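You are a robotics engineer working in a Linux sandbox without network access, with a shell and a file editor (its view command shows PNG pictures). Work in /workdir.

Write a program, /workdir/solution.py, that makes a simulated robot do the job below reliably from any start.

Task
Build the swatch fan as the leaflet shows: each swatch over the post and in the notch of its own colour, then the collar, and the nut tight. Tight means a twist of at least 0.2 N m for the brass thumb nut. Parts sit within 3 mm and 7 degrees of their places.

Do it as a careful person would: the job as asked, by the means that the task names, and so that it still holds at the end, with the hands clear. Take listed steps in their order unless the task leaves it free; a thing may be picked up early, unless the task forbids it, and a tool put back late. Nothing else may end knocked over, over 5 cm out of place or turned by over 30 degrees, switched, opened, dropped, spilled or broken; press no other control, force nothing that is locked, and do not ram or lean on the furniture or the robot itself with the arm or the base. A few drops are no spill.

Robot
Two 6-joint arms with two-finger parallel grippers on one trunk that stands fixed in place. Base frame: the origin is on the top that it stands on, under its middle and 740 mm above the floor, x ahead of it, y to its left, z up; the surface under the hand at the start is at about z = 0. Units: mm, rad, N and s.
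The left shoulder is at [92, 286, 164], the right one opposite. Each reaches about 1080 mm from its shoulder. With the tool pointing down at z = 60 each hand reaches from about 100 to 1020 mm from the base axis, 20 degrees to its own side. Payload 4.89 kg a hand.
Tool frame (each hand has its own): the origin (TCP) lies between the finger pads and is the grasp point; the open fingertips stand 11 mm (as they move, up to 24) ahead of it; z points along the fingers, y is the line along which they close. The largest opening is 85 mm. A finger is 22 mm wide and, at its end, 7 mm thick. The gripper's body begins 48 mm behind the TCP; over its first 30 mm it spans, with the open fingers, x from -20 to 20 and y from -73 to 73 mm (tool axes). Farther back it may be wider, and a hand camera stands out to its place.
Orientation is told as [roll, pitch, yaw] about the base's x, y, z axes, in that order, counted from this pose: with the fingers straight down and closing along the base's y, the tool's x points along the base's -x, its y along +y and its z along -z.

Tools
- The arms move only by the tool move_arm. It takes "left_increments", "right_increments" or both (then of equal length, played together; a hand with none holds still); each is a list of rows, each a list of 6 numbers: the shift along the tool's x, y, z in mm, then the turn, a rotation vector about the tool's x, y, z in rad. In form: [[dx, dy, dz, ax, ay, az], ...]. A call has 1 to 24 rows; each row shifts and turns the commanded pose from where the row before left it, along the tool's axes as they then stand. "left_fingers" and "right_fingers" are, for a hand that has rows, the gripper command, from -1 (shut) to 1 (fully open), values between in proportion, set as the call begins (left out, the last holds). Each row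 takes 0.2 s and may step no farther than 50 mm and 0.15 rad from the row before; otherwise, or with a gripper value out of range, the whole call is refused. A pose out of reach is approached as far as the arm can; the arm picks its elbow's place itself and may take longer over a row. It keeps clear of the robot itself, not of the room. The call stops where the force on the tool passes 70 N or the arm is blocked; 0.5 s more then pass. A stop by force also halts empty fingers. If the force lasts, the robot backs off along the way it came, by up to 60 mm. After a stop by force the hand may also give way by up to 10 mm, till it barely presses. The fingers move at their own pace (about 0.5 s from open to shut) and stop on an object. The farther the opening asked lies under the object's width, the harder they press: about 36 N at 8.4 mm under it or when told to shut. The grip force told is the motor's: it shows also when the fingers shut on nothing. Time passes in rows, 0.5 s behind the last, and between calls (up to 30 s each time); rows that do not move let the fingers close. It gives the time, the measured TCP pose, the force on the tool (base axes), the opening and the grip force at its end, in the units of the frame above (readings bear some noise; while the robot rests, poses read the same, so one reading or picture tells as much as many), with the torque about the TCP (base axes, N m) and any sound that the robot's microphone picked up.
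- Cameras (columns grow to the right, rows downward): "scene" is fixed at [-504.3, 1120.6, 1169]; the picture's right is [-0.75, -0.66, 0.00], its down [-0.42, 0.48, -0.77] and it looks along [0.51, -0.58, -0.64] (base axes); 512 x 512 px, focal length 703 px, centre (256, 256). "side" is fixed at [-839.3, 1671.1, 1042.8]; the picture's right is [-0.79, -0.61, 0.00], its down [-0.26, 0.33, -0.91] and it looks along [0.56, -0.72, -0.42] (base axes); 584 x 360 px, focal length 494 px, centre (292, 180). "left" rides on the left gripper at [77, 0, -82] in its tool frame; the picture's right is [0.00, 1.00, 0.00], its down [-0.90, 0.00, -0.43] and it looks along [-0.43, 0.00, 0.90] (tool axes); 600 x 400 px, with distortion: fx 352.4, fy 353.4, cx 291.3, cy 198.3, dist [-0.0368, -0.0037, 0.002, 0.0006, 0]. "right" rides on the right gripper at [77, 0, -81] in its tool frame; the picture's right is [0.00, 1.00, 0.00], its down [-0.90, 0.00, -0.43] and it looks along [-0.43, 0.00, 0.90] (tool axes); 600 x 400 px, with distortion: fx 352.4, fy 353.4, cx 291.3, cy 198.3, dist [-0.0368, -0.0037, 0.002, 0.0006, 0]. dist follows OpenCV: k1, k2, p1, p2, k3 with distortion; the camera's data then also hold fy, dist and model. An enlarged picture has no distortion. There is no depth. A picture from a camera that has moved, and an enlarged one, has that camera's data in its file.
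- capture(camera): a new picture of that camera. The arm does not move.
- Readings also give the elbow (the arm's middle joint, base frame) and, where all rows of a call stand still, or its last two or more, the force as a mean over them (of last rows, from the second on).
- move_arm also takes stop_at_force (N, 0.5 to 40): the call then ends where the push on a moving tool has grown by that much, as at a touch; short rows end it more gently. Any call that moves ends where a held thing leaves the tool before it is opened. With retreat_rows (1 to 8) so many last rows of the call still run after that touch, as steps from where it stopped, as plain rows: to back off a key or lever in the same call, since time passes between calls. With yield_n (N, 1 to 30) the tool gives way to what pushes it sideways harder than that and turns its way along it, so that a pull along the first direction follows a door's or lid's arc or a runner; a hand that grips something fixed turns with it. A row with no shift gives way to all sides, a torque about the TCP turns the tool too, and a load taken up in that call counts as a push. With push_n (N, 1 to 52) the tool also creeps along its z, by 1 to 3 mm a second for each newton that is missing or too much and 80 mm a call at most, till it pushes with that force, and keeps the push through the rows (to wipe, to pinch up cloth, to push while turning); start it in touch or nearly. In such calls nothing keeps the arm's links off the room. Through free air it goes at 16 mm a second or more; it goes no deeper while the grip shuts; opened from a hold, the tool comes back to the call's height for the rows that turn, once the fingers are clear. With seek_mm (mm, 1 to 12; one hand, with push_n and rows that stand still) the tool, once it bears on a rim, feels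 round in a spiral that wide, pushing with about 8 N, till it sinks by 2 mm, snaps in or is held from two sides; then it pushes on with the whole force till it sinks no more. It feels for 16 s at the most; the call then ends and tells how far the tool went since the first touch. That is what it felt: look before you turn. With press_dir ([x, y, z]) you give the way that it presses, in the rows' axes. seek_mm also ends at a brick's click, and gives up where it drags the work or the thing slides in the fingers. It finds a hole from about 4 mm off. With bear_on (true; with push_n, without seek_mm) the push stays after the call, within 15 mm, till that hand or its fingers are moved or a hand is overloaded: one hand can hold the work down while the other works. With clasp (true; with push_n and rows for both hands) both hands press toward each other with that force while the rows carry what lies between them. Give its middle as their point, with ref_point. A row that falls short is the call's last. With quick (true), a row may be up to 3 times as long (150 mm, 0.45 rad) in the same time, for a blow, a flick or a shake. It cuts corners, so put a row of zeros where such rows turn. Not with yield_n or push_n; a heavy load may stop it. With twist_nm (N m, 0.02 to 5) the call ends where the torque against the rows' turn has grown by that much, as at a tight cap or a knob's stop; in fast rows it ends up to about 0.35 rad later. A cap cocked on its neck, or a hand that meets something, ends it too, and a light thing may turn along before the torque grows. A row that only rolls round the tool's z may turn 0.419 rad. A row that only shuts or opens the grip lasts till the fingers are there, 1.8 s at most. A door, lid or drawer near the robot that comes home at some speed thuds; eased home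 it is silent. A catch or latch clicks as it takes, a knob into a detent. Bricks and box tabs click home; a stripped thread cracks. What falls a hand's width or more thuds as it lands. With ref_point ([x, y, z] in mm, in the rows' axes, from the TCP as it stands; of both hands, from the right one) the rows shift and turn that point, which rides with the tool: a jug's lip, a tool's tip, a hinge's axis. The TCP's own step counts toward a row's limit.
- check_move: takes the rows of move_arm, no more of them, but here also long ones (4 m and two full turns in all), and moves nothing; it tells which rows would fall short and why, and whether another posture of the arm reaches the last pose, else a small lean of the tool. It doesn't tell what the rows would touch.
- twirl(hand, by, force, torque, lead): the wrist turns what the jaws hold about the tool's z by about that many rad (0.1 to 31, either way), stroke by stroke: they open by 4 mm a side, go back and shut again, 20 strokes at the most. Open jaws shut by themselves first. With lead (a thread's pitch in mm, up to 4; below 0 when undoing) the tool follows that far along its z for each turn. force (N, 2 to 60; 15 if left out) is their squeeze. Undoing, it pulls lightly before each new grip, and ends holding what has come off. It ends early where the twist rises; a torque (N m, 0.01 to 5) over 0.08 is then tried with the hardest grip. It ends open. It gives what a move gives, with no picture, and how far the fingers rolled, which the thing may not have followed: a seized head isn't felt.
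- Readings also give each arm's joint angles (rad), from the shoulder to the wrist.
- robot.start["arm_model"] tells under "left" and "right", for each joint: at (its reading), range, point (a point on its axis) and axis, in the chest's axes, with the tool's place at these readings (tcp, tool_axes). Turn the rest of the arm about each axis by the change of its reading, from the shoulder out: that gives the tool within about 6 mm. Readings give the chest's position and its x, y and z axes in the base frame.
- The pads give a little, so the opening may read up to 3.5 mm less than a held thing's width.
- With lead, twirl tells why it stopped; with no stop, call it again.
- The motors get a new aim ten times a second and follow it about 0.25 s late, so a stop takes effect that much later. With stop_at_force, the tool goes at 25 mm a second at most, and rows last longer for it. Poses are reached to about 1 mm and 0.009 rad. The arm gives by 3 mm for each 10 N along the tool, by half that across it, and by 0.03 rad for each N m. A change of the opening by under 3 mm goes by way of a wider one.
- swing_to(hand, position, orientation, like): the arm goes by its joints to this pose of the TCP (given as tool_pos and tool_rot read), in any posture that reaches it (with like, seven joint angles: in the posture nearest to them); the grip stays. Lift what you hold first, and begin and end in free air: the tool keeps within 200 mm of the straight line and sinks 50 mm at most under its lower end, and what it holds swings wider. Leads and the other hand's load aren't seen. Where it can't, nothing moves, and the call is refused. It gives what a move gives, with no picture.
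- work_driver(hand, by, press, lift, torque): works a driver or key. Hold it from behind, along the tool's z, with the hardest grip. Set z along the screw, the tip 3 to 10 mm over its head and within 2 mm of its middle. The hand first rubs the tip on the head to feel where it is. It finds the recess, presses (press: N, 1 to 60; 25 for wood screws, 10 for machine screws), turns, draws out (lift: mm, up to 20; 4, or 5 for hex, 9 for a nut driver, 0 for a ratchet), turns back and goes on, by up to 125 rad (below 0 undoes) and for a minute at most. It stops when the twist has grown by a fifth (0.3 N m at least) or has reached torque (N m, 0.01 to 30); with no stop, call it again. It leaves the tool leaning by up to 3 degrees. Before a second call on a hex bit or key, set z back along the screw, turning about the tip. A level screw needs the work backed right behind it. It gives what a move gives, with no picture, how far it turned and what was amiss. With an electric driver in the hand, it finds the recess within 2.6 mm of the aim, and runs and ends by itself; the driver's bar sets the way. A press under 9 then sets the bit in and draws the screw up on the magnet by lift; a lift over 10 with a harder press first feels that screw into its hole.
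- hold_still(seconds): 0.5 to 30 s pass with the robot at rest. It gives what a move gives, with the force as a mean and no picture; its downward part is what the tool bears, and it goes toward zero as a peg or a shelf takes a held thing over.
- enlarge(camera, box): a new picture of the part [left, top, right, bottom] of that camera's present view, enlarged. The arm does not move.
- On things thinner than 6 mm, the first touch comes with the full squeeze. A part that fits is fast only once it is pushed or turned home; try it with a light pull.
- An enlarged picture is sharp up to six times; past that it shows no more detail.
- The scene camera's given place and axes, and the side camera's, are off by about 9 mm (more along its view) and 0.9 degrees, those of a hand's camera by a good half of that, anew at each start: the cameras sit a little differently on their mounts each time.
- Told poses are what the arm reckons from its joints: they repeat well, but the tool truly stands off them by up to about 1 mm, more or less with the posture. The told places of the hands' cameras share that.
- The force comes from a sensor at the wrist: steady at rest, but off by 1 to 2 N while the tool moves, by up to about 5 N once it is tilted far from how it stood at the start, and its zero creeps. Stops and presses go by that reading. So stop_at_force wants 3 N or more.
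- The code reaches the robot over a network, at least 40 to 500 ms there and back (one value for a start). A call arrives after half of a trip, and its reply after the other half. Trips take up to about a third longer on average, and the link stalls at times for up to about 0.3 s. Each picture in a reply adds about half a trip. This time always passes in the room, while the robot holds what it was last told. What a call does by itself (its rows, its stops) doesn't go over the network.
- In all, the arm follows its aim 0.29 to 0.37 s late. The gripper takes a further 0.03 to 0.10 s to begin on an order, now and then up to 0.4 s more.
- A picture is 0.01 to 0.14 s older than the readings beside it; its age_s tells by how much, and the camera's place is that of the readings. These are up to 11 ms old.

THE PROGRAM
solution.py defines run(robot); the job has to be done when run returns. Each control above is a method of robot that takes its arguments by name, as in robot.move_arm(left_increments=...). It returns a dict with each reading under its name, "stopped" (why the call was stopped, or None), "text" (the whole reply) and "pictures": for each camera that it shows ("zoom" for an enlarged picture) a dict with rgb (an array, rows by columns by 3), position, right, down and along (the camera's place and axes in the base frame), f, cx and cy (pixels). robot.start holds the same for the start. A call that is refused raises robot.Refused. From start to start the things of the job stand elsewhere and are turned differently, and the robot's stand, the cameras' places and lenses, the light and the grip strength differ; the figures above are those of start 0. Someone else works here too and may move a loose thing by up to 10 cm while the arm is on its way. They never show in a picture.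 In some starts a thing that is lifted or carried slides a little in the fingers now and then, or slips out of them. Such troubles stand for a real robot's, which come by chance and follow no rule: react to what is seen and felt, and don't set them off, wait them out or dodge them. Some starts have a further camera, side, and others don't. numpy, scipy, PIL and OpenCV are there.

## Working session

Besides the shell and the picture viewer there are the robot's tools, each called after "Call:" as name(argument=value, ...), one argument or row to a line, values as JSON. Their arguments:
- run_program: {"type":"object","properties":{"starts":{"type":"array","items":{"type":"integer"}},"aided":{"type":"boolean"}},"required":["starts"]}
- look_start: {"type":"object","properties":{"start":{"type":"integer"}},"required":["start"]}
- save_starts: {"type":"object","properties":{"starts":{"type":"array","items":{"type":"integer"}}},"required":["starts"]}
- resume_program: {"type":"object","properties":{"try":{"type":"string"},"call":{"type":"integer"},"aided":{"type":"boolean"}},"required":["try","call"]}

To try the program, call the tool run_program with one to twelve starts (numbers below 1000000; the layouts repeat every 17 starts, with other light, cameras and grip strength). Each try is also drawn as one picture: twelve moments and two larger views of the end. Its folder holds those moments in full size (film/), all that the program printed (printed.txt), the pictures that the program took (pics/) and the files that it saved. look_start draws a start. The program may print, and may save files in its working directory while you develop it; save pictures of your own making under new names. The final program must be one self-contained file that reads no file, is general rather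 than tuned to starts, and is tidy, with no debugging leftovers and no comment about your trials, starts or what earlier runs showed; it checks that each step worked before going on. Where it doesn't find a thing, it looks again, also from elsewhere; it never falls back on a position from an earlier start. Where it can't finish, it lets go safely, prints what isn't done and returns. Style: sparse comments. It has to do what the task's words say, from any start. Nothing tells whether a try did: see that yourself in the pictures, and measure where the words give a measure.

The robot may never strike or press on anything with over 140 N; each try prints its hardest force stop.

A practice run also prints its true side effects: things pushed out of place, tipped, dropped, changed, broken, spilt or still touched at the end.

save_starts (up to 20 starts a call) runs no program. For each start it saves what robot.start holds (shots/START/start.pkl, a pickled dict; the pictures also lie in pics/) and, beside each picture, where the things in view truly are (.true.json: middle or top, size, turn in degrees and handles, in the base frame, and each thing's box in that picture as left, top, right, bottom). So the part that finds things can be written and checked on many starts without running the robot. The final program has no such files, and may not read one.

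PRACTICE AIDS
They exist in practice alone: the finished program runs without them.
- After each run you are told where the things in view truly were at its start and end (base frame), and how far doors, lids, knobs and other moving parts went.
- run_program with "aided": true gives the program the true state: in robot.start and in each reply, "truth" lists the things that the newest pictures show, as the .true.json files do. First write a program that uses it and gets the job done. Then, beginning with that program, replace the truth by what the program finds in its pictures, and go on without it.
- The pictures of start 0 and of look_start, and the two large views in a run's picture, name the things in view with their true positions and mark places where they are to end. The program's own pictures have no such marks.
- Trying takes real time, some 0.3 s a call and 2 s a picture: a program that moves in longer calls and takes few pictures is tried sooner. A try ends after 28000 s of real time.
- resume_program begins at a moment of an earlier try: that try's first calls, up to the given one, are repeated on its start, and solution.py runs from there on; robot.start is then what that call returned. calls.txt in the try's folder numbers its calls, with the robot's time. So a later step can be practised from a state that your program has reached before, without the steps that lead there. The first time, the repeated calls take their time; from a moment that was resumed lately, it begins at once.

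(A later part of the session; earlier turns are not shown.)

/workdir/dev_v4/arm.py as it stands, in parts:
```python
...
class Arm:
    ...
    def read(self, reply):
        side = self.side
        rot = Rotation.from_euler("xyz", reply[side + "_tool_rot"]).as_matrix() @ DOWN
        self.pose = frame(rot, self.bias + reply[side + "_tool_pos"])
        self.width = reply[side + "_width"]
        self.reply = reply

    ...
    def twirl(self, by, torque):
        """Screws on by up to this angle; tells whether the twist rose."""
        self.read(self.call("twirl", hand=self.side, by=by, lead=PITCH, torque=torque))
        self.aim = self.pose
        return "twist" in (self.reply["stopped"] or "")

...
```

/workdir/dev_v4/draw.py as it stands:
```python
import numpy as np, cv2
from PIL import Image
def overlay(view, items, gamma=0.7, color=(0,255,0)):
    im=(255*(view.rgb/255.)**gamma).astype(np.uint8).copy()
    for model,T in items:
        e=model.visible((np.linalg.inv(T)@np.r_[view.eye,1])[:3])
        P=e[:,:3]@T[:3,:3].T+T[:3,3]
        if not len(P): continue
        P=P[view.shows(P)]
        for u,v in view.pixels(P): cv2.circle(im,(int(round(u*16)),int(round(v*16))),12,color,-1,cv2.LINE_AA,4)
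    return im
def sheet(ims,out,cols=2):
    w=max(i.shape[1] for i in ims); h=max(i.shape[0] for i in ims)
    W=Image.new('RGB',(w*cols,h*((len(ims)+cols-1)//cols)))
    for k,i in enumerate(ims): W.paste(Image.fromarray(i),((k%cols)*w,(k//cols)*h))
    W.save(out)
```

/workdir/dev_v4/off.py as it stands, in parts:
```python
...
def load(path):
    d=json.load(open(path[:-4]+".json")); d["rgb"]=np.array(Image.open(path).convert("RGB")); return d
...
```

View /workdir/s106.png

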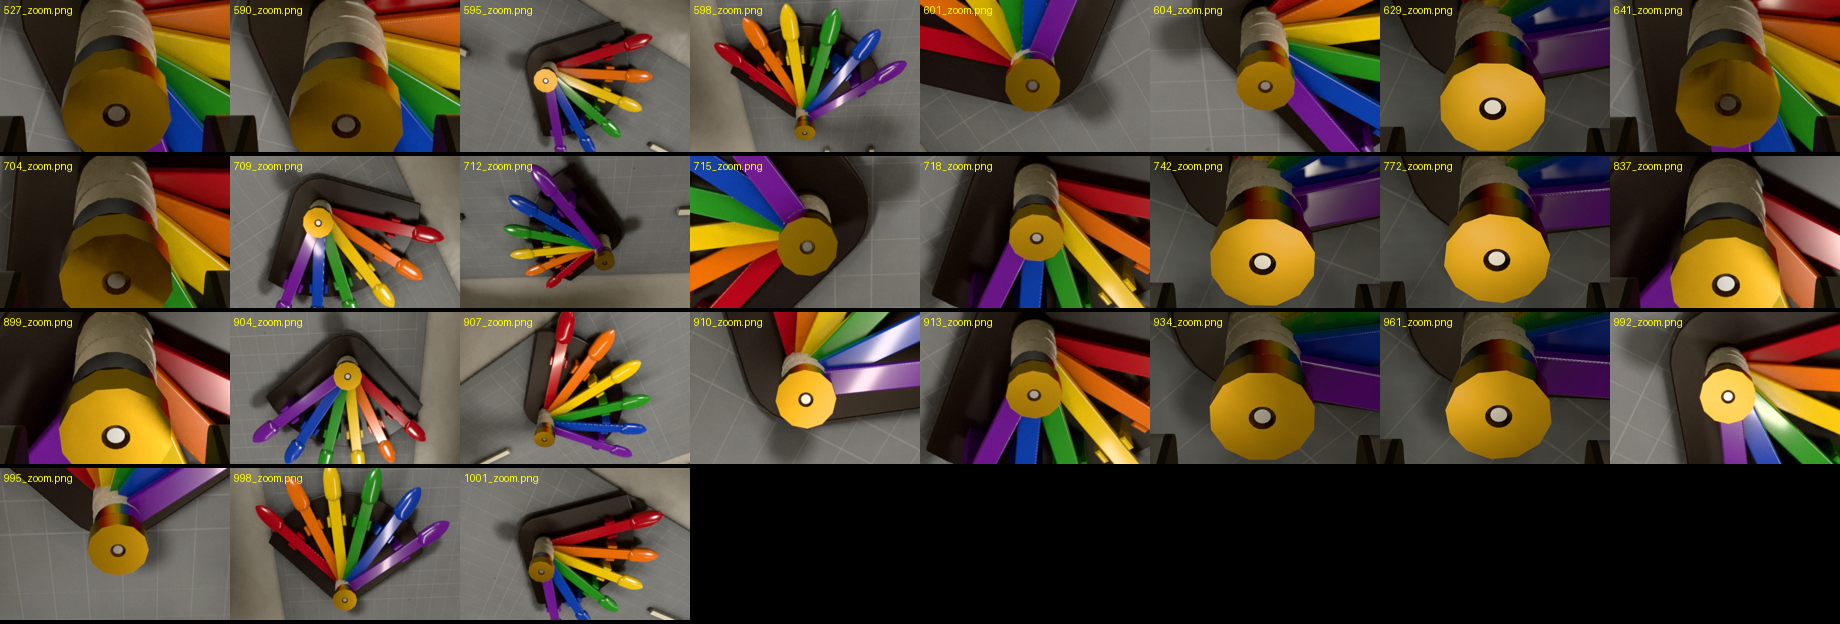

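```bash
cd /workdir && for f in $(ls runs/052_start106/pics/*.json | sort -t/ -k4 -n | awk -F'[/_]' '$5+0>=400'); do python3 - $f <<'EOF'
import json,sys
d=json.load(open(sys.argv[1])); print(sys.argv[1].split('/')[-1], [round(x,1) for x in d['position']], [round(x,2) for x in d['along']])
EOF
done; grep -n "def wrench" -A62 solution.py; grep -n "def twirl" -A22 solution.py; sed -n 380,420p runs/052_start106/calls.txt
```

```text
405_zoom.json [74.2, 72.6, 96.8] [0.78, 0.01, -0.63]
412_left.json [300.5, -101.8, 208.7] [0.1, -0.17, -0.98]
413_zoom.json [300.5, -101.7, 208.7] [0.1, -0.17, -0.98]
425_zoom.json [230.5, -154.9, 365.1] [0.37, 0.22, -0.9]
428_zoom.json [299.7, 56.5, 328.7] [0.01, -0.68, -0.73]
433_zoom.json [236.6, -149.3, 204.8] [0.37, 0.22, -0.9]
444_zoom.json [245.6, -159.9, 203.9] [0.33, 0.28, -0.9]
455_zoom.json [249.1, -164.0, 203.0] [0.31, 0.29, -0.9]
465_zoom.json [249.6, -163.8, 201.2] [0.31, 0.29, -0.91]
527_zoom.json [232.7, -136.5, 192.7] [0.41, 0.14, -0.9]
590_zoom.json [233.8, -138.1, 188.2] [0.4, 0.15, -0.9]
595_zoom.json [234.9, -121.3, 311.5] [0.37, 0.22, -0.91]
598_zoom.json [304.8, 87.3, 273.5] [-0.0, -0.68, -0.74]
601_zoom.json [347.0, -39.7, 349.2] [-0.22, -0.37, -0.9]
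604_zoom.json [139.0, -113.9, 322.2] [0.68, 0.0, -0.74]
629_zoom.json [270.7, -43.9, 199.7] [0.19, -0.38, -0.91]
641_zoom.json [241.7, -156.5, 200.8] [0.35, 0.24, -0.91]
704_zoom.json [254.7, -169.5, 188.4] [0.28, 0.32, -0.9]
709_zoom.json [264.9, -153.1, 312.5] [0.21, 0.37, -0.91]
712_zoom.json [473.2, -77.4, 272.5] [-0.68, -0.01, -0.73]
715_zoom.json [390.3, -108.8, 349.2] [-0.43, -0.0, -0.9]
718_zoom.json [224.0, -256.2, 324.1] [0.33, 0.59, -0.74]
742_zoom.json [275.1, -39.9, 199.5] [0.17, -0.4, -0.9]
772_zoom.json [264.9, -46.2, 200.4] [0.22, -0.37, -0.9]
837_zoom.json [287.3, -187.4, 192.2] [0.1, 0.41, -0.91]
899_zoom.json [284.2, -185.4, 189.3] [0.11, 0.41, -0.91]
904_zoom.json [307.5, -163.5, 311.3] [0.0, 0.43, -0.9]
907_zoom.json [160.6, 3.4, 268.7] [0.59, -0.34, -0.73]
910_zoom.json [261.1, -40.3, 349.4] [0.22, -0.37, -0.9]
913_zoom.json [222.3, -257.0, 323.4] [0.34, 0.58, -0.74]
934_zoom.json [248.2, -59.0, 198.7] [0.32, -0.29, -0.9]
961_zoom.json [254.5, -54.5, 199.8] [0.28, -0.33, -0.9]
992_zoom.json [231.6, -157.1, 358.4] [0.37, 0.21, -0.9]
995_zoom.json [301.7, 53.7, 322.8] [0.01, -0.68, -0.73]
998_zoom.json [304.5, 4.8, 311.3] [0.0, -0.44, -0.9]
1001_zoom.json [163.5, -164.8, 273.8] [0.59, 0.34, -0.74]
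709:    def wrench(self, least, most):
710-        """Turns the nut bit by bit till it bears the most twist, or the fingers slip past the least; returns what it bore."""
711-        idle = []
712-        for _ in range(4):
713-            self.play([])
714-            idle.append(self.torque())
715-        self.fingers(0)
716-        felt, borne = [0.0, 0.0, 0.0], 0.0
717-        while len(felt) < 50 and borne < most and (borne < least or felt[-1] > borne - 0.08):
718-            self.play([self.aim @ frame(about_z(0.025))], swing=0.01, rest=2, push_n=6)
719-            felt.append(self.torque() - np.mean(idle))
720-            borne = max(borne, np.mean(felt[-3:]))
721-        self.fingers(self.width + 12)
722-        self.aim = self.pose
723-        return borne
724-
725-    def look(self, points=None, margin=0.0, at_load=False):
726-        """A picture of the whole view, or enlarged on these points."""
727-        mount = inv(self.nominal) @ self.camera
728-        if points is None:
729-            view = View(self.call("capture", camera=self.side)["pictures"][self.side], mount)
730-            self.white = view.white
731-        else:
732-            points, T, size = np.atleast_2d(points), self.pose @ self.camera, self.lens.size
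733-            px = self.lens.pixels(points, T)
734-            pad = margin * self.lens.f[0] / norm(points.mean(0) - T[:3, 3])
735-            half = size * np.clip(np.max((np.ptp(px, axis=0) / 2 + pad) / size), 1 / 12, 0.5)
736-            mid = np.clip((px.min(0) + px.max(0)) / 2, half, size - half)
737-            box = [int(round(v)) for v in np.r_[mid - half, mid + half]]
738-            view = View(self.call("enlarge", camera=self.side, box=box)["pictures"]["zoom"], mount, self.white)
739-        seen = view.told @ inv(self.nominal)
740-        self.bias, self.pose = self.bias + (seen - self.pose)[:3, 3], seen
741-        view.cover.add(hand_model(self.width), self.pose)
742-        if self.load and not at_load:
743-            view.cover.add(self.load.model, self.pose @ self.held, 0)
744-        return view
745-
746-    def ready(self):
747-        """Opens an empty hand for a look, and learns the camera's mount till that is known well."""
748-        if not self.load:
749-            if self.width < 80:
750-                self.fingers(85)
751-            if self.camera_fit < self.camera_wanted:
752-                self.camera_wanted -= 0.015
753-                self.find_camera()
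754-
755-    def viewpoints(self, points, cover, unlike=None):
756-        """Poses that show these points above the fingers, the handiest first; from another side than the view unlike."""
757-        sight = self.camera[:3, 3] + 300 * unit(self.camera[:3, :3] @ [0, -0.17, 1])
758-        target, found = points.mean(0), []
759-        for pitch in (0.0, -0.3, 0.35, 0.7):
760-            for yaw in np.arange(12) * math.pi / 6:
761-                rot = tool_rot(yaw, pitch)
762-                T = frame(rot, target - rot @ sight)
763-                eye = (T @ self.camera)[:3, 3]
764-                same = unit(unlike.eye - target) @ unit(eye - target) if unlike else 0.0
765-                if same < 0.92 and T[2, 3] < CEILING and self.reaches(T):
766-                    cost = 8 * abs(pitch) + 50 * max(0, same - 0.78) + 16 * cover.hides(points + 3 * UP, eye).mean()
767-                    found.append((cost + abs(self.twist(T) - self.twist(self.aim)), T))
768-        return [T for _, T in sorted(found, key=lambda f: f[0])]
769-
770-    def find_camera(self):
771-        """Finds how the camera sits on its mount from pictures of the open fingers."""
700:    def twirl(self, by, torque):
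701-        """Screws on by up to this angle; tells whether the twist rose."""
702-        self.read(self.call("twirl", hand=self.side, by=by, lead=PITCH, torque=torque))
703-        self.aim = self.pose
704-        return "twist" in (self.reply["stopped"] or "")
705-
706-    def torque(self):
707-        return -np.dot(self.reply[self.side + "_moment"], self.pose[:3, 2])
708-
709-    def wrench(self, least, most):
710-        """Turns the nut bit by bit till it bears the most twist, or the fingers slip past the least; returns what it bore."""
711-        idle = []
712-        for _ in range(4):
713-            self.play([])
714-            idle.append(self.torque())
715-        self.fingers(0)
716-        felt, borne = [0.0, 0.0, 0.0], 0.0
717-        while len(felt) < 50 and borne < most and (borne < least or felt[-1] > borne - 0.08):
718-            self.play([self.aim @ frame(about_z(0.025))], swing=0.01, rest=2, push_n=6)
719-            felt.append(self.torque() - np.mean(idle))
720-            borne = max(borne, np.mean(felt[-3:]))
721-        self.fingers(self.width + 12)
722-        self.aim = self.pose
380 834.0 s enlarge
381 835.0 s check_move
382 835.1 s check_move
383 836.6 s move_arm
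384 842.1 s move_arm
385 842.2 s enlarge
386 843.8 s move_arm
387 846.0 s move_arm
388 899.3 s twirl
389 900.8 s move_arm
390 901.0 s check_move
391 901.2 s check_move
392 902.5 s move_arm
393 908.0 s move_arm
394 909.6 s move_arm
395 909.7 s enlarge
396 911.2 s move_arm
397 913.4 s move_arm
398 965.5 s twirl
399 967.1 s move_arm
400 967.3 s check_move
401 967.5 s check_move
402 968.8 s move_arm
403 974.3 s move_arm
404 975.8 s move_arm
405 975.9 s enlarge
406 977.5 s move_arm
407 979.6 s move_arm
408 1017.5 s twirl
409 1019.1 s move_arm
410 1019.3 s check_move
411 1019.5 s check_move
412 1020.8 s move_arm
413 1023.9 s move_arm
414 1024.0 s enlarge
415 1025.6 s move_arm
416 1027.7 s move_arm
417 1028.6 s move_arm
418 1029.6 s move_arm
419 1030.5 s move_arm
420 1031.4 s move_arm
```

```bash
cd /workdir && grep -n "^class Arm" -A135 solution.py | cut -c1-150; for r in runs/05[012]_start*; do python3 - $r <<'EOF'
import sys,re
L=[l.split() for l in open(sys.argv[1]+'/calls.txt') if l[0].isdigit()]
k=[i for i,l in enumerate(L) if l[3]=='twirl'][0]
runs=[];n=0
for l in L[k:]:
    if l[3]=='move_arm': n+=1
    else:
        if n>11: runs.append(n-10)
        n=0
print(sys.argv[1], runs)
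EOF
done
```

```text
508:class Arm:
509-    """pose is where the tool stands, aim where it was told to go, camera the camera's frame on the tool."""
510-
511-    def __init__(self, robot, side):
512-        self.robot, self.side = robot, side
513-        self.out = 1.0 if side == "left" else -1.0
514-        self.base = np.array(robot.start["arm_model"][side]["point"][0]) + robot.start["chest position"]
515-        self.room, self.front = ROOM, 400.0
516-        self.bias = np.zeros(3)
517-        self.read(robot.start)
518-        self.aim = self.pose
519-        self.lens = View(robot.start["pictures"][side])
520-        self.white = self.lens.white
521-        told = inv(self.pose) @ self.lens.told
522-        self.camera = self.nominal = frame(told[:3, :3], CAMERA + told[:3, 2] * (told[:3, 2] @ (told[:3, 3] - CAMERA)))
523-        self.camera_fit, self.camera_wanted = 0.0, 0.9
524-        self.load = self.held = self.grasp = None
525-        self.crowded, self.blocked = False, []
526-
527-    def read(self, reply):
528-        side = self.side
529-        rot = Rotation.from_euler("xyz", reply[side + "_tool_rot"]).as_matrix() @ DOWN
530-        self.pose = frame(rot, self.bias + reply[side + "_tool_pos"])
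531-        self.width = reply[side + "_width"]
532-        self.reply = reply
533-
534-    def call(self, control, **arguments):
535-        try:
536-            return getattr(self.robot, control)(**arguments)
537-        except self.robot.Refused as refusal:
538-            raise Setback(f"{control} was refused: {refusal}") from refusal
539-
540-    def heading(self, T):
541-        d = (T[:3, 3] - WRIST * T[:3, 2] - self.base)[:2]
542-        return math.atan2(d[1], d[0]) + self.out * math.asin(min(1.0, SIDEWAYS / norm(d)))
543-
544-    def twist(self, T):
545-        return wrap(yaw_of(T[:3, :3] @ DOWN) - self.heading(T))
546-
547-    def radius(self, T):
548-        return norm((T[:3, 3] - WRIST * T[:3, 2] - self.base)[:2])
549-
550-    def outreach(self, T):
551-        """How far the elbow or the wrist stands out beside the arm's base; infinite where the joints fall short."""
552-        ahead = math.sqrt(max(self.radius(T) ** 2 - SIDEWAYS ** 2, 0)) - 100
553-        rise = T[2, 3] - WRIST * T[2, 2] - self.base[2]
554-        stretch = math.hypot(ahead, rise)
555-        if ahead < 35 or not 125 < stretch < 795 or abs(self.twist(T)) > TWIST_LIMIT:
556-            return math.inf
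557-        bend = math.acos((UPPER_ARM ** 2 + stretch ** 2 - FOREARM ** 2) / (2 * UPPER_ARM * stretch))
558-        elbow = UPPER_ARM * math.cos(math.atan2(rise, ahead) + bend)
559-        return max(d * self.out * math.sin(self.heading(T)) for d in (elbow, ahead))
560-
561-    def reaches(self, T, slack=0.0):
562-        """Whether the arm has room for this pose, with the hand clear of the mast and of the leaflet beyond the work."""
563-        if self.outreach(T) > self.room + slack or sum(alike(T, goal) for goal in self.blocked) > 1:
564-            return False
565-        points = carry(T, hand_points(40))
566-        return np.max(points @ [1, 0, -0.5]) < self.front + slack and MAST.room(points) > 0
567-
568-    def can(self, poses, spare=0):
569-        """Whether the arm gets through these poses, with this much to spare toward the other arm in the last two."""
570-        poses = [T for T in poses if sum(apart(T, self.aim)) > 0.01]
571-        slack = 10 + np.clip(self.outreach(self.aim) - self.room, 0, 600)
572-        if not all(self.reaches(T, slack) for T in poses):
573-            return False
574-        poses += [shifted(T, spare * np.array([0, -self.out, 0.5])) for T in poses[-2:] if spare]
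575-        try:
576-            reply = self.robot.check_move(**{self.side + "_increments": self.rows(poses or [self.aim], 2000, math.pi)})
577-        except self.robot.Refused:
578-            return False
579-        self.crowded |= "other arm" in reply["text"]
580-        return "fall short" not in reply["text"]
581-
582-    def rows(self, poses, step, swing=0.14):
583-        """The arm takes shifts only to a tenth of a millimetre, so each row makes up for the rounding before it."""
584-        rows, at = [], self.aim
585-        for a, b in zip([self.aim] + poses, poses):
586-            shift, spin = (b - a)[:3, 3], rotvec(a[:3, :3].T @ b[:3, :3])
587-            n = max(1, math.ceil(norm(shift) / step), math.ceil(norm(spin) / swing))
588-            for share in np.arange(1, n + 1) / n:
589-                on = inv(at) @ frame(a[:3, :3] @ turn(share * spin), a[:3, 3] + share * shift)
590-                rows.append(np.r_[on[:3, 3].round(1), rotvec(on[:3, :3]).round(4)].tolist())
591-                at = at @ frame(turn(rows[-1][3:]), rows[-1][:3])
592-        return rows
593-
594-    def play(self, poses, step=40.0, swing=0.14, rest=1, **options):
595-        """Goes through these poses; tells whether the tool got there unhindered."""
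596-        goal = poses[-1] if poses else self.aim
597-        rows = self.rows(poses, step, swing) + [[0.0] * 6] * rest
598-        for i in range(0, len(rows), 24):
599-            self.read(self.call("move_arm", **{self.side + "_increments": rows[i:i + 24]}, **options))
600-            if self.reply["stopped"]:
601-                break
602-        gap, angle = apart(self.pose, goal)
603-        line = (goal - self.aim)[:3, 3]
604-        arrived = gap < (2 if self.fell_short() else 6 + 0.02 * norm(line)) and angle < 0.05 and not self.reply["stopped"]
605-        if arrived:
606-            self.aim = goal
607-        elif len(poses) == 1 and angle < 0.05 and line.any() and "stop_at_force" in options:
608-            self.aim = shifted(goal, unit(line) * (unit(line) @ (self.pose - goal)[:3, 3]))
609-        else:
610-            self.aim = self.pose
611-        if self.load and self.width < max(self.grasp - 4.5, 0.4 * self.grasp):
612-            part, self.load = self.load, None
613-            part.T = self.pose @ self.held
614-            part.T[2, 3] = 20
615-            raise Setback(f"the {part.name} slipped out of the fingers")
616-        return arrived
617-
618-    def fell_short(self):
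619-        return "out of reach" in self.reply["text"]
620-
621-    def move(self, poses, step=40.0, **options):
622-        if not self.play(poses, step, **options):
623-            raise Setback(f"the {self.side} arm did not get through")
624-
625-    def trust(self, share):
626-        """Takes this share of the gap between aim and pose as an error in the aim, the rest as the joints' sticking."""
627-        lag = rotvec(self.pose[:3, :3] @ self.aim[:3, :3].T)
628-        self.aim = frame(turn(share * lag) @ self.aim[:3, :3], self.aim[:3, 3] + share * (self.pose - self.aim)[:3, 3])
629-
630-    def outside(self, pos):
631-        """This place, moved to where the hand can turn clear of the mast, the arm's base and what stands ahead."""
632-        near = max(240, self.base[0] + math.sqrt(max(310 ** 2 - (pos[1] - self.base[1]) ** 2, 0)))
633-        far = max(near, self.front + 0.5 * pos[2] - 115)
634-        places = [np.r_[x, pos[1:]] for x in np.linspace(np.clip(pos[0], near, far), far, 8)]
635-        return min(places, key=lambda p: max(self.room, self.outreach(self.posed(p, np.zeros(3), 0.0))))
636-
637-    def posed(self, pos, lean, twist):
638-        rot = turn(lean)
639-        return frame(rot @ tool_rot(self.heading(frame(rot @ DOWN, pos)) + twist), pos)
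640-
641-    def route(self, b):
642-        """Up, out from the robot, across while the wrist turns within its range, in again and down."""
643-        a, points = self.aim, np.vstack([hand_points(40)] + ([carry(self.held, self.load.outline)] if self.load else []))
runs/050_start85 [35]
runs/050_start88 [25]
runs/050_start91 [24]
runs/050_start94 [46]
runs/050_start96 [16]
runs/051_start100 [46, 46, 33]
runs/051_start101 [18]
runs/051_start223 [46, 22]
runs/051_start86 [27]
runs/051_start92 [46, 38]
runs/051_start99 [33]
runs/052_start106 [46, 46, 46, 46, 46, 14]
runs/052_start90 [46, 46, 34]
runs/052_start93 [19]
runs/052_start95 [28]
runs/052_start97 [35]
runs/052_start98 [46, 24]
```

```bash
cd /workdir && sed -n 414,424p runs/052_start106/calls.txt && cat > solution.py <<'EOF'
import numpy as np
def run(robot):
    r = robot.start
    print(r["left_tool_pos"], r["left_tool_rot"], r["left_width"])
    Z = [0.0] * 6
    def show(tag, r):
        print(tag, r["left_tool_pos"], round(r["left_tool_rot"][2], 3), "w", r["left_width"], "g", r["left_gripper_force"], "F", r["left_force"], "Mz", r["left_moment"][2])
    for _ in range(3):
        show("idle", robot.move_arm(left_increments=[Z]))
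    show("shut", robot.move_arm(left_increments=[Z] * 3, left_fingers=-1))
    for k in range(47):
        show(k, robot.move_arm(left_increments=[[0, 0, 0, 0, 0, 0.0083]] * 3 + [Z] * 2, push_n=6))
    robot.capture(camera="left")
EOF
```

```text
414 1024.0 s enlarge
415 1025.6 s move_arm
416 1027.7 s move_arm
417 1028.6 s move_arm
418 1029.6 s move_arm
419 1030.5 s move_arm
420 1031.4 s move_arm
421 1032.9 s move_arm
422 1034.7 s move_arm
423 1036.4 s move_arm
424 1038.1 s move_arm
```

Call:
resume_program(
  try="052_start106",
  call=416,
)

```text
start 106: the program ran to its end; ended at 1113 s after 52 calls; force stops 0; side effects: none; picture: runs/053_start106/film.png
truly, at the start (base frame, mm): swatch stand middle [306.0, -73.0, 40.0], turned -2.0 degrees; red swatch middle [402.0, -254.0, 18.0], turned -88.0 degrees; orange swatch middle [388.0, 186.0, 18.0], turned -88.0 degrees; yellow swatch middle [406.0, -374.0, 18.0], turned -88.0 degrees; green swatch middle [386.0, 246.0, 18.0], turned -88.0 degrees; blue swatch middle [404.0, -314.0, 18.0], turned -88.0 degrees; purple swatch middle [390.0, 126.0, 18.0], turned -88.0 degrees; steel collar middle [273.0, 188.0, 10.0], turned 148.0 degrees; brass thumb nut middle [205.0, 75.0, 10.0], turned 78.0 degrees; swatch fan leaflet middle [643.0, -66.0, 133.0], turned -90.0 degrees; grey work board middle [365.0, -65.0, 8.0], turned -88.0 degrees
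truly, at the end (base frame, mm): swatch stand middle [307.0, -76.0, 40.0], turned -1.0 degrees; red swatch middle [260.0, -72.0, 27.0], turned 49.0 degrees; orange swatch middle [277.0, -59.0, 32.0], turned 28.0 degrees; yellow swatch middle [296.0, -52.0, 37.0], turned 9.0 degrees; green swatch middle [319.0, -53.0, 42.0], turned -12.0 degrees; blue swatch middle [338.0, -60.0, 47.0], turned -32.0 degrees; purple swatch middle [354.0, -75.0, 52.0], turned -52.0 degrees; steel collar middle [306.0, -112.0, 58.0], turned 116.0 degrees; brass thumb nut middle [306.0, -112.0, 68.0], turned 12.0 degrees; grey work board middle [365.0, -65.0, 8.0], turned -88.0 degrees; folded purple t-shirt middle [272.0, 708.0, 29.0], turned -89.0 degrees; swatch fan leaflet middle [643.0, -66.0, 133.0], turned -90.0 degrees
w 0.0 g 16.4 F [0.3, 0.4, 0.4] Mz 0.02
12 [473.4, 494.0, 124.3] 0.18 w 0.0 g 16.2 F [0.2, 0.5, 0.1] Mz 0.02
13 [473.8, 494.1, 114.6] 0.154 w 0.0 g 16.7 F [0.6, 0.8, 0.4] Mz 0.01
14 [473.9, 494.1, 105.2] 0.127 w 0.0 g 16.4 F [0.1, 0.7, 0.5] Mz 0.01
15 [473.3, 493.6, 95.3] 0.101 w 0.0 g 16.6 F [0.2, 0.6, 0.5] Mz 0.0
16 [473.2, 493.5, 86.1] 0.075 w 0.0 g 16.7 F [0.2, 0.2, 0.4] Mz 0.02
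17 [473.4, 493.9, 77.0] 0.047 w 0.0 g 16.2 F [0.4, 0.9, 0.0] Mz 0.02
18 [473.6, 493.7, 67.1] 0.028 w 0.0 g 16.6 F [0.6, 0.5, 0.6] Mz 0.0
19 [473.5, 494.0, 58.0] 0.002 w 0.0 g 16.2 F [0.6, 0.6, 0.2] Mz 0.02
20 [473.7, 493.8, 48.9] -0.025 w 0.0 g 16.2 F [0.5, 0.5, 0.4] Mz 0.01
21 [473.9, 493.8, 38.8] -0.051 w 0.0 g 16.6 F [0.2, 0.8, 0.7] Mz 0.02
22 [473.8, 493.9, 30.7] -0.077 w 0.0 g 16.3 F [0.2, 0.6, 0.5] Mz 0.02
23 [473.7, 493.7, 23.9] -0.103 w 0.0 g 16.8 F [-1.6, -0.4, 9.2] Mz 0.02
24 [473.8, 493.8, 23.9] -0.12 w 0.0 g 16.8 F [-0.8, 0.4, 6.1] Mz 0.06
25 [474.0, 493.9, 23.9] -0.15 w 0.0 g 16.5 F [-1.0, -0.2, 5.9] Mz 0.06
26 [474.2, 494.0, 23.9] -0.177 w 0.0 g 16.4 F [-0.4, 0.2, 6.0] Mz 0.06
27 [474.2, 494.0, 23.9] -0.199 w 0.0 g 17.0 F [1.5, 1.2, 5.3] Mz 0.04
28 [474.2, 493.9, 24.0] -0.223 w 0.0 g 16.8 F [-0.7, -0.4, 6.0] Mz 0.07
29 [474.2, 493.8, 24.0] -0.249 w 0.0 g 16.7 F [1.2, 0.6, 5.2] Mz 0.05
30 [474.3, 493.7, 24.0] -0.274 w 0.0 g 16.4 F [-0.9, -0.1, 5.9] Mz 0.06
31 [474.1, 493.7, 24.0] -0.3 w 0.0 g 16.2 F [-1.3, -0.3, 6.0] Mz 0.05
32 [474.3, 493.7, 24.0] -0.326 w 0.0 g 16.1 F [-1.0, 0.0, 6.0] Mz 0.04
33 [474.2, 493.9, 24.0] -0.351 w 0.0 g 16.8 F [1.1, 0.8, 5.3] Mz 0.02
34 [474.3, 493.8, 24.0] -0.377 w 0.0 g 16.8 F [-0.8, -0.1, 5.9] Mz 0.05
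35 [474.2, 493.8, 24.0] -0.402 w 0.0 g 16.0 F [0.5, -2.3, 6.1] Mz 0.05
36 [474.2, 493.8, 24.0] -0.424 w 0.0 g 16.1 F [-1.1, -0.3, 6.3] Mz 0.05
37 [474.3, 493.9, 24.0] -0.447 w 0.0 g 16.3 F [0.8, -2.9, 6.3] Mz 0.05
38 [474.3, 493.9, 24.0] -0.475 w 0.0 g 16.2 F [1.2, 1.3, 5.3] Mz 0.03
39 [474.3, 493.8, 24.0] -0.503 w 0.0 g 16.6 F [1.3, 1.5, 5.4] Mz 0.05
40 [474.3, 493.7, 24.0] -0.529 w 0.0 g 16.4 F [1.4, 1.4, 5.2] Mz 0.05
41 [474.2, 493.8, 24.1] -0.553 w 0.0 g 15.9 F [2.7, -2.0, 5.2] Mz 0.01
42 [474.3, 493.9, 24.0] -0.576 w 0.0 g 16.2 F [-0.7, -0.1, 5.8] Mz 0.04
43 [474.2, 493.7, 24.0] -0.6 w 0.0 g 15.9 F [-1.1, -0.2, 6.2] Mz 0.05
44 [474.3, 493.9, 24.0] -0.632 w 0.0 g 16.7 F [-0.9, 0.2, 5.6] Mz 0.02
45 [474.3, 493.8, 24.0] -0.649 w 0.0 g 15.9 F [0.7, 0.8, 7.8] Mz 0.03
46 [474.3, 493.8, 24.0] -0.674 w 0.0 g 16.8 F [0.4, 0.9, 7.8] Mz 0.06
```

```bash
cd /workdir && sed -i 's/left/right/g' solution.py
```

```text
(no output)
```

Call:
resume_program(
  try="052_start106",
  call=416,
)

```text
start 106: the program ran to its end; ended at 1113 s after 52 calls; force stops 0; side effects: fan nut is still touched; picture: runs/054_start106/film.png
truly, at the start (base frame, mm): swatch stand middle [306.0, -73.0, 40.0], turned -2.0 degrees; red swatch middle [402.0, -254.0, 18.0], turned -88.0 degrees; orange swatch middle [388.0, 186.0, 18.0], turned -88.0 degrees; yellow swatch middle [406.0, -374.0, 18.0], turned -88.0 degrees; green swatch middle [386.0, 246.0, 18.0], turned -88.0 degrees; blue swatch middle [404.0, -314.0, 18.0], turned -88.0 degrees; purple swatch middle [390.0, 126.0, 18.0], turned -88.0 degrees; steel collar middle [273.0, 188.0, 10.0], turned 148.0 degrees; brass thumb nut middle [205.0, 75.0, 10.0], turned 78.0 degrees; swatch fan leaflet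 middle [643.0, -66.0, 133.0], turned -90.0 degrees; grey work board middle [365.0, -65.0, 8.0], turned -88.0 degrees
truly, at the end (base frame, mm): swatch stand middle [307.0, -75.0, 40.0], turned -2.0 degrees; red swatch middle [260.0, -71.0, 27.0], turned 48.0 degrees; orange swatch middle [278.0, -57.0, 32.0], turned 27.0 degrees; yellow swatch middle [297.0, -51.0, 37.0], turned 8.0 degrees; green swatch middle [319.0, -52.0, 42.0], turned -12.0 degrees; blue swatch middle [338.0, -60.0, 47.0], turned -33.0 degrees; purple swatch middle [354.0, -75.0, 52.0], turned -53.0 degrees; steel collar middle [306.0, -112.0, 58.0], turned 115.0 degrees; brass thumb nut middle [305.0, -111.0, 68.0], turned -17.0 degrees; grey work board middle [365.0, -65.0, 8.0], turned -88.0 degrees; swatch fan leaflet middle [643.0, -66.0, 133.0], turned -90.0 degrees; folded purple t-shirt middle [272.0, 708.0, 29.0], turned -89.0 degrees; folded purple t-shirt middle [279.0, 711.0, 9.0], turned -91.0 degrees
g 23.6 F [0.6, -0.3, 5.3] Mz -0.01
13 [305.3, -111.7, 86.0] 0.649 w 24.1 g 22.5 F [-0.4, -0.2, 6.7] Mz 0.06
14 [305.3, -111.8, 85.9] 0.621 w 24.1 g 22.9 F [0.6, -1.2, 5.2] Mz 0.08
15 [305.3, -111.7, 85.9] 0.599 w 24.1 g 22.3 F [0.7, -0.4, 4.9] Mz 0.07
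16 [305.3, -111.7, 85.8] 0.573 w 24.1 g 22.7 F [0.1, -0.9, 5.7] Mz 0.06
17 [305.4, -111.7, 85.8] 0.546 w 24.1 g 23.1 F [-0.1, -0.3, 5.0] Mz 0.1
18 [305.4, -111.7, 85.8] 0.518 w 24.1 g 22.7 F [-1.0, -1.1, 8.5] Mz 0.11
19 [305.4, -111.6, 85.8] 0.501 w 24.1 g 22.6 F [-0.9, -1.5, 8.2] Mz 0.09
20 [305.4, -111.6, 85.8] 0.475 w 24.1 g 22.6 F [-0.2, -0.8, 5.9] Mz 0.11
21 [305.3, -111.6, 85.7] 0.448 w 24.1 g 23.3 F [2.8, 0.7, 4.6] Mz 0.12
22 [305.3, -111.6, 85.7] 0.423 w 24.1 g 22.6 F [0.2, -0.2, 5.4] Mz 0.13
23 [305.3, -111.6, 85.7] 0.4 w 24.1 g 22.6 F [-0.2, -0.4, 5.7] Mz 0.12
24 [305.3, -111.6, 85.7] 0.374 w 24.1 g 22.4 F [0.1, -0.8, 5.9] Mz 0.13
25 [305.3, -111.6, 85.7] 0.349 w 24.1 g 22.8 F [-0.1, 0.0, 5.9] Mz 0.14
26 [305.3, -111.6, 85.7] 0.323 w 24.1 g 22.4 F [-0.4, -1.4, 8.3] Mz 0.18
27 [305.3, -111.5, 85.7] 0.298 w 24.1 g 23.2 F [-0.6, -1.6, 7.7] Mz 0.2
28 [305.3, -111.5, 85.6] 0.271 w 24.1 g 23.1 F [-0.7, -1.7, 7.9] Mz 0.2
29 [305.3, -111.5, 85.6] 0.251 w 24.1 g 22.8 F [-0.2, -0.6, 5.4] Mz 0.17
30 [305.3, -111.6, 85.5] 0.223 w 24.5 g 22.9 F [-0.2, -2.3, 8.7] Mz 0.2
31 [305.3, -111.6, 85.5] 0.199 w 24.5 g 22.8 F [0.1, -0.8, 5.8] Mz 0.24
32 [305.3, -111.5, 85.5] 0.173 w 24.5 g 22.2 F [0.0, -1.5, 6.0] Mz 0.21
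33 [305.2, -111.5, 85.5] 0.152 w 24.5 g 22.8 F [-0.3, -0.1, 4.7] Mz 0.25
34 [305.6, -111.6, 85.7] 0.126 w 24.5 g 23.2 F [0.8, -0.3, 4.8] Mz 0.29
35 [305.6, -111.6, 85.7] 0.101 w 24.5 g 22.6 F [0.2, -1.2, 5.8] Mz 0.2
36 [305.6, -111.6, 85.5] 0.075 w 24.5 g 22.9 F [0.3, -1.4, 4.7] Mz 0.25
37 [305.6, -111.5, 85.4] 0.047 w 24.8 g 22.7 F [0.5, -0.9, 5.6] Mz 0.23
38 [305.6, -111.5, 85.3] 0.025 w 24.8 g 22.4 F [0.5, -1.6, 5.3] Mz 0.19
39 [305.5, -111.3, 85.1] -0.004 w 24.8 g 22.4 F [-1.1, -1.5, 8.6] Mz 0.21
40 [305.5, -111.3, 85.0] -0.026 w 25.2 g 22.7 F [-1.0, -1.3, 5.5] Mz 0.22
41 [305.5, -111.3, 84.7] -0.056 w 25.2 g 22.8 F [-0.5, -1.6, 6.0] Mz 0.2
42 [305.5, -111.3, 84.6] -0.075 w 25.2 g 23.7 F [-1.6, -0.7, 5.5] Mz 0.18
43 [305.5, -111.3, 84.1] -0.108 w 25.6 g 22.3 F [-0.3, -1.8, 5.5] Mz 0.14
44 [305.6, -111.3, 83.9] -0.129 w 25.6 g 22.1 F [-0.1, -1.2, 8.5] Mz 0.18
45 [305.5, -111.3, 83.8] -0.154 w 25.6 g 22.3 F [1.3, 0.2, 7.2] Mz 0.15
46 [305.5, -111.4, 83.6] -0.178 w 25.6 g 22.8 F [-0.2, -1.1, 4.3] Mz 0.18
```

```bash
cd /workdir && cp solution.py exp_wrench.py && cp sol_clean_v1.py solution.py && uptime && head -20 runs/054_start106/printed.txt
```

```text
 15:19:11 up 20:31,  0 users,  load average: 0.07, 0.02, 0.00
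[305.4, -112.1, 89.0] [0.0, 0.009, 0.991] 36.7
idle [305.4, -112.1, 89.1] 0.991 w 36.7 g 0.0 F [-0.2, -0.8, 0.1] Mz 0.04
idle [305.4, -112.1, 89.1] 0.991 w 36.7 g 0.0 F [0.3, 0.0, 0.1] Mz 0.04
idle [305.4, -112.1, 89.1] 0.991 w 36.7 g 0.1 F [-0.2, 0.0, 0.0] Mz 0.03
shut [305.6, -112.2, 89.2] 0.991 w 25.9 g 23.1 F [1.0, -0.7, 1.2] Mz 0.03
0 [305.6, -112.2, 89.2] 0.976 w 25.9 g 23.1 F [-0.5, -0.5, 5.9] Mz 0.08
1 [305.7, -112.0, 89.0] 0.946 w 25.9 g 22.7 F [-0.3, -1.1, 5.1] Mz 0.07
2 [305.8, -111.9, 88.8] 0.922 w 25.9 g 22.5 F [-1.4, -1.6, 8.0] Mz 0.05
3 [305.8, -111.9, 88.5] 0.896 w 25.9 g 22.7 F [0.4, -0.8, 5.6] Mz 0.03
4 [305.8, -111.6, 88.2] 0.874 w 25.6 g 22.3 F [0.4, -1.0, 5.4] Mz 0.05
5 [305.9, -111.5, 88.0] 0.848 w 25.6 g 23.4 F [0.2, 0.0, 5.9] Mz 0.06
6 [305.7, -111.7, 87.9] 0.822 w 25.6 g 23.2 F [0.3, -0.8, 5.8] Mz 0.03
7 [305.8, -111.6, 87.7] 0.794 w 25.6 g 22.8 F [0.0, -0.5, 5.9] Mz 0.01
8 [305.8, -111.9, 87.5] 0.768 w 25.2 g 22.6 F [0.4, -0.8, 5.3] Mz -0.04
9 [305.9, -111.8, 87.3] 0.749 w 25.2 g 22.5 F [-0.1, -0.3, 5.4] Mz 0.0
10 [305.7, -112.0, 87.2] 0.721 w 24.8 g 22.3 F [-0.2, -1.2, 6.4] Mz -0.02
11 [305.6, -111.8, 86.9] 0.69 w 24.8 g 22.6 F [-0.4, -0.2, 6.9] Mz -0.08
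12 [305.5, -111.8, 86.4] 0.67 w 24.5 g 23.6 F [0.6, -0.3, 5.3] Mz -0.01
13 [305.3, -111.7, 86.0] 0.649 w 24.1 g 22.5 F [-0.4, -0.2, 6.7] Mz 0.06
14 [305.3, -111.8, 85.9] 0.621 w 24.1 g 22.9 F [0.6, -1.2, 5.2] Mz 0.08
```

```bash
cd /workdir && nproc && for r in runs/05[0-4]_start*; do echo $r $(stat -c %y $r/solution.py | cut -c12-19) first-pic $(stat -c %y $(ls -tr $r/pics/* | head -1) | cut -c12-19) last-pic $(stat -c %y $(ls -t $r/pics/* | head -1) | cut -c12-19) film $(stat -c %y $r/film.png | cut -c12-19) $(tail -1 $r/calls.txt); done; grep -n "def fingers" -A12 solution.py; grep -n "def rise" -A14 solution.py
```

```text
2
runs/050_start85 11:30:37 first-pic 00:00:00 last-pic 00:00:00 film 00:00:00 540 1162.3 s move_arm
runs/050_start88 11:30:36 first-pic 00:00:00 last-pic 00:00:00 film 00:00:00 456 1043.7 s move_arm
runs/050_start91 11:30:37 first-pic 00:00:00 last-pic 00:00:00 film 00:00:00 421 996.6 s move_arm
runs/050_start94 11:30:37 first-pic 00:00:00 last-pic 00:00:00 film 00:00:00 471 1073.3 s move_arm
runs/050_start96 11:30:58 first-pic 00:00:00 last-pic 00:00:00 film 00:00:00 428 1006.1 s move_arm
runs/051_start100 12:13:37 first-pic 00:00:00 last-pic 00:00:00 film 00:00:00 654 1348.3 s move_arm
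runs/051_start101 12:13:06 first-pic 00:00:00 last-pic 00:00:00 film 00:00:00 449 1107.9 s move_arm
runs/051_start223 12:13:06 first-pic 00:00:00 last-pic 00:00:00 film 00:00:00 537 1186.5 s move_arm
runs/051_start86 12:13:37 first-pic 00:00:00 last-pic 00:00:00 film 00:00:00 447 1070.0 s move_arm
runs/051_start92 12:13:08 first-pic 00:00:00 last-pic 00:00:00 film 00:00:00 606 1250.9 s move_arm
runs/051_start99 12:13:08 first-pic 00:00:00 last-pic 00:00:00 film 00:00:00 704 1362.1 s move_arm
runs/052_start106 13:07:13 first-pic 00:00:00 last-pic 00:00:00 film 00:00:00 941 1847.7 s move_arm
runs/052_start90 13:06:46 first-pic 00:00:00 last-pic 00:00:00 film 00:00:00 551 1374.4 s move_arm
runs/052_start93 13:06:43 first-pic 00:00:00 last-pic 00:00:00 film 00:00:00 437 994.0 s move_arm
runs/052_start95 13:07:11 first-pic 00:00:00 last-pic 00:00:00 film 00:00:00 520 1105.6 s move_arm
runs/052_start97 13:06:45 first-pic 00:00:00 last-pic 00:00:00 film 00:00:00 445 1052.7 s move_arm
runs/052_start98 13:06:46 first-pic 00:00:00 last-pic 00:00:00 film 00:00:00 588 1288.5 s move_arm
runs/053_start106 14:35:47 first-pic 00:00:00 last-pic 00:00:00 film 00:00:00 468 1113.2 s capture
runs/054_start106 15:08:29 first-pic 00:00:00 last-pic 00:00:00 film 00:00:00 468 1113.2 s capture
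697:    def fingers(self, width):
698-        self.play([], rest=3, **{self.side + "_fingers": float(np.clip(width / 42.5 - 1, -1, 1))})
699-
700-    def twirl(self, by, torque):
701-        """Screws on by up to this angle; tells whether the twist rose."""
702-        self.read(self.call("twirl", hand=self.side, by=by, lead=PITCH, torque=torque))
703-        self.aim = self.pose
704-        return "twist" in (self.reply["stopped"] or "")
705-
706-    def torque(self):
707-        return -np.dot(self.reply[self.side + "_moment"], self.pose[:3, 2])
708-
709-    def wrench(self, least, most):
687:    def rise(self, axis):
688-        """Up along this axis, at need giving way to the other arm; an empty hand first backs off along its fingers."""
689-        if self.aim[2, 3] < LEVEL - 1:
690-            clear = self.aim @ frame(pos=[0, 0, 0 if self.load else -12])
691-            top = shifted(clear, axis * max(0, LEVEL - clear[2, 3]))
692-            if not self.play([clear, top], step=12):
693-                if not self.fell_short():
694-                    raise Setback(f"the {self.side} hand did not come free")
695-                self.move([shifted(T, [0, 40 * self.out, 0]) for T in (self.aim, top)], step=12)
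696-
697-    def fingers(self, width):
698-        self.play([], rest=3, **{self.side + "_fingers": float(np.clip(width / 42.5 - 1, -1, 1))})
699-
700-    def twirl(self, by, torque):
701-        """Screws on by up to this angle; tells whether the twist rose."""
```

```bash
cd /workdir && grep -n "truth" dev/hooks.py | head -12; ls shots/0/pics 2>/dev/null | head -3; f=$(ls shots/*/pics/*scene.true.json shots/*/*scene*.true.json 2>/dev/null | head -1); head -c 700 $f; grep -h -i "wrench\|bore\|twirl" runs/048_start8*/log.txt | head -30 | cut -c1-420
```

```text
8:DEV = dict(n=0, truth={}, calls=0, t=0.0, job=None)
18:            if n in ("capture", "enlarge"): DEV["truth"].update({t["name"]: t for t in o.get("truth", [])})
27:    t = DEV["truth"].get(key)
44:    if len(views) > 1 or q < s.sure + 0.1: pickle.dump((s.name, T0, T, q, dict(DEV['truth']), {t.name: t.T for t in DEV['job'].known()}, [{k: x for k, x in v.__dict__.items() if k not in ("smooth", "tints", "cover")} | {"solids": v.cover.solids} for v in views], scene.solids), open(f"m_{DEV['n']:03d}.pkl", "wb"))
57:    pickle.dump((thing.name, dict(DEV['truth']), {t.name: t.T for t in s.known()}, s.span, [{k: x for k, x in v.__dict__.items() if k not in ("smooth", "tints", "cover")} | {"solids": v.cover.solids} for v in views]), open(f"find_{DEV['calls']}.pkl", "wb"))
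000_left.json
000_left.png
000_left.true.json
{"time_s": 0.0, "things": [{"name": "swatch stand", "centre": [255.0, 12.0, 40.0], "size": [192.0, 137.0, 68.0], "yaw": -18.0, "tilt": 0, "foot_top_z": [6.0, 74.0], "box": [326, 265, 343, 311]}, {"name": "red swatch", "centre": [355.0, -217.0, 18.0], "size": [22.0, 144.0, 6.0], "yaw": -89.0, "tilt": 0, "foot_top_z": [15.0, 22.0], "box": [326, 223, 362, 243]}, {"name": "orange swatch", "centre": [343.0, 223.0, 18.0], "size": [22.0, 144.0, 6.0], "yaw": -89.0, "tilt": 0, "foot_top_z": [15.0, 22.0], "box": [211, 303, 258, 332]}, {"name": "yellow swatch", "centre": [358.0, -337.0, 18.0], "size": [22.0, 144.0, 6.0], "yaw": -89.0, "tilt": 0, "foot_top_z": [15.0, 22.0], "box": [342, 203, 386, 223]},[533 1034s] twirl right 14.992 6 None twist -2.71
[559 1110s] twirl right 14.992 6 None twist -2.65
[585 1172s] STOP twirl the twist at the wrist rose to the torque asked for
[585 1172s] twirl right 7.697 5 the twist at the wrist rose to the torque asked for twist -0.43
[656 1260s] wrench (0.24, 0.27) 0.299 calls 39
The fan is built, and the nut bore 0.30 N m.
[885 1223s] twirl right 14.992 6 None twist -2.61
[897 1294s] twirl right 14.992 6 None twist -2.56
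[909 1348s] STOP twirl the twist at the wrist rose to the torque asked for
[909 1348s] twirl right 7.697 5 the twist at the wrist rose to the torque asked for twist -0.30
[944 1406s] wrench (0.24, 0.27) 0.271 calls 25
The fan is built, and the nut bore 0.27 N m.
[406 985s] twirl left 14.992 6 None twist -2.26
[415 1060s] twirl left 14.992 7 None twist 0.42
[424 1108s] STOP twirl the twist at the wrist rose to the torque asked for
[424 1108s] twirl left 7.54 5 the twist at the wrist rose to the torque asked for twist -0.58
[485 1214s] wrench (0.24, 0.27) 0.229 calls 53
[531 1293s] wrench (0.22999999999999998, 0.27) 0.251 calls 38
The fan is built, and the nut bore 0.25 N m.
```

```bash
cd /workdir && cat > solution.py <<'EOF'
import numpy as np, math
def run(robot):
    Z = [0.0] * 6
    S = dict(r=robot.start, nut=12.0)
    def mv(rows, **k):
        S["r"] = r = robot.move_arm(right_increments=rows, **k)
        return r
    def truth(tag):
        t = {x["name"]: x for x in robot.capture(camera="right").get("truth", [])}
        n, s = t.get("brass thumb nut", {}).get("yaw"), t.get("swatch stand", {}).get("yaw")
        if n is not None: S["nut"] = n
        print(tag, "nut", n, "stand", s, "z", S["r"]["right_tool_pos"][2], "w", S["r"]["right_width"])
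    def steps(n, **k):
        m = [mv([[0, 0, 0, 0, 0, 0.0083]] * 3 + [Z] * 2, **k)["right_moment"][2] - 0.035 for _ in range(n)]
        print("  ", np.round(m, 2).tolist(), "best", np.convolve(m, np.ones(3) / 3, "valid").max().round(3))
    def again():
        r = mv([Z] * 2, right_fingers=-0.13)
        goal = 0.62 + math.radians(S["nut"] - 12) + 0.785
        d, dz = r["right_tool_rot"][2] - goal, r["right_tool_pos"][2] - 89.0
        n = max(1, math.ceil(abs(d) / 0.3))
        mv([[0, 0, round(dz / n, 1), 0, 0, d / n]] * n + [Z])
        r = mv([Z] * 3, right_fingers=-1)
        print("   regrip w", r["right_width"], "yaw", r["right_tool_rot"][2], "Mz", r["right_moment"][2])
    truth("start")
    mv([Z] * 3, right_fingers=-1)
    mv([[0, 0, 0, 0, 0, 0.028]] * 24, push_n=6)
    steps(12, push_n=6); truth("A slow push")
    again(); steps(12, push_n=6); truth("B slow push")
    again(); steps(12); truth("C slow no push")
    again(); mv([[0, 0, 0, 0, 0, 0.1]] * 3 + [Z], push_n=6); truth("D fast push")
    again(); mv([[0, 0, 0, 0, 0, 0.1]] * 3 + [Z]); truth("E fast no push")
    again(); S["r"] = r = robot.twirl(hand="right", by=2, lead=1, torque=0.3); print(r["stopped"]); truth("F twirl")
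EOF
```

```text
(no output)
```

Call:
resume_program(
  try="052_start106",
  call=416,
  aided=true,
)

```text
start 106: the program crashed; ended at 1084 s after 34 calls; force stops 0; side effects: none; picture: runs/055_start106/film.png
truly, at the start (base frame, mm): swatch stand middle [306.0, -73.0, 40.0], turned -2.0 degrees; red swatch middle [402.0, -254.0, 18.0], turned -88.0 degrees; orange swatch middle [388.0, 186.0, 18.0], turned -88.0 degrees; yellow swatch middle [406.0, -374.0, 18.0], turned -88.0 degrees; green swatch middle [386.0, 246.0, 18.0], turned -88.0 degrees; blue swatch middle [404.0, -314.0, 18.0], turned -88.0 degrees; purple swatch middle [390.0, 126.0, 18.0], turned -88.0 degrees; steel collar middle [273.0, 188.0, 10.0], turned 148.0 degrees; brass thumb nut middle [205.0, 75.0, 10.0], turned 78.0 degrees; swatch fan leaflet middle [643.0, -66.0, 133.0], turned -90.0 degrees; grey work board middle [365.0, -65.0, 8.0], turned -88.0 degrees
truly, at the end (base frame, mm): swatch stand middle [307.0, -76.0, 40.0], turned -2.0 degrees; red swatch middle [260.0, -72.0, 27.0], turned 48.0 degrees; orange swatch middle [278.0, -58.0, 32.0], turned 28.0 degrees; yellow swatch middle [297.0, -52.0, 37.0], turned 8.0 degrees; green swatch middle [319.0, -53.0, 42.0], turned -12.0 degrees; blue swatch middle [338.0, -61.0, 47.0], turned -33.0 degrees; purple swatch middle [354.0, -75.0, 52.0], turned -52.0 degrees; steel collar middle [306.0, -112.0, 58.0], turned 115.0 degrees; brass thumb nut middle [305.0, -112.0, 68.0], turned -19.0 degrees; grey work board middle [365.0, -65.0, 8.0], turned -88.0 degrees; swatch fan leaflet middle [643.0, -66.0, 133.0], turned -90.0 degrees; folded purple t-shirt middle [272.0, 708.0, 29.0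], turned -89.0 degrees; folded purple t-shirt middle [279.0, 711.0, 9.0], turned -91.0 degrees
start nut 12.0 stand -1.0 z 89.0 w 36.7
   [0.16, 0.16, 0.14, 0.14, 0.22, 0.2, 0.16, 0.24, 0.2, 0.2, 0.2, 0.2] best 0.212
A slow push nut -15.0 stand -2.0 z 85.4 w 24.8
   regrip w 24.1 yaw 0.923 Mz 0.01
   [0.1, 0.16, 0.24, 0.18, 0.16, 0.14, 0.16, 0.18, 0.22, 0.16, 0.16, 0.11] best 0.192
B slow push nut -19.0 stand -2.0 z 84.7 w 25.6
Traceback (most recent call last):
  File "solution.py", line 29, in run
    again(); steps(12); truth("C slow no push")
    ~~~~~^^
  File "solution.py", line 21, in again
    mv([[0, 0, round(dz / n, 1), 0, 0, d / n]] * n + [Z])
    ~~^^^^^^^^^^^^^^^^^^^^^^^^^^^^^^^^^^^^^^^^^^^^^^^^^^^
  File "solution.py", line 6, in mv
    S["r"] = r = robot.move_arm(right_increments=rows, **k)
                 ~~~~~~~~~~~~~~^^^^^^^^^^^^^^^^^^^^^^^^^^^^
Refused: row 1 steps farther than a row can; nothing moved
```

```bash
cd /workdir && cp solution.py exp_wrench2.py && cp sol_clean_v1.py solution.py
```

```text
(no output)
```

```bash
cd /workdir && cp exp_wrench2.py solution.py && python3 - <<'EOF'
s=open('solution.py').read()
s=s.replace("abs(d) / 0.3","abs(d) / 0.14").replace('    again(); steps(12, push_n=6); truth("B slow push")\n','')
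s=s.replace('''truth("F twirl")''','''truth("F twirl")
    again(); steps(10); truth("G slow no push")''')
open('solution.py','w').write(s)
EOF
```

```text
(no output)
```

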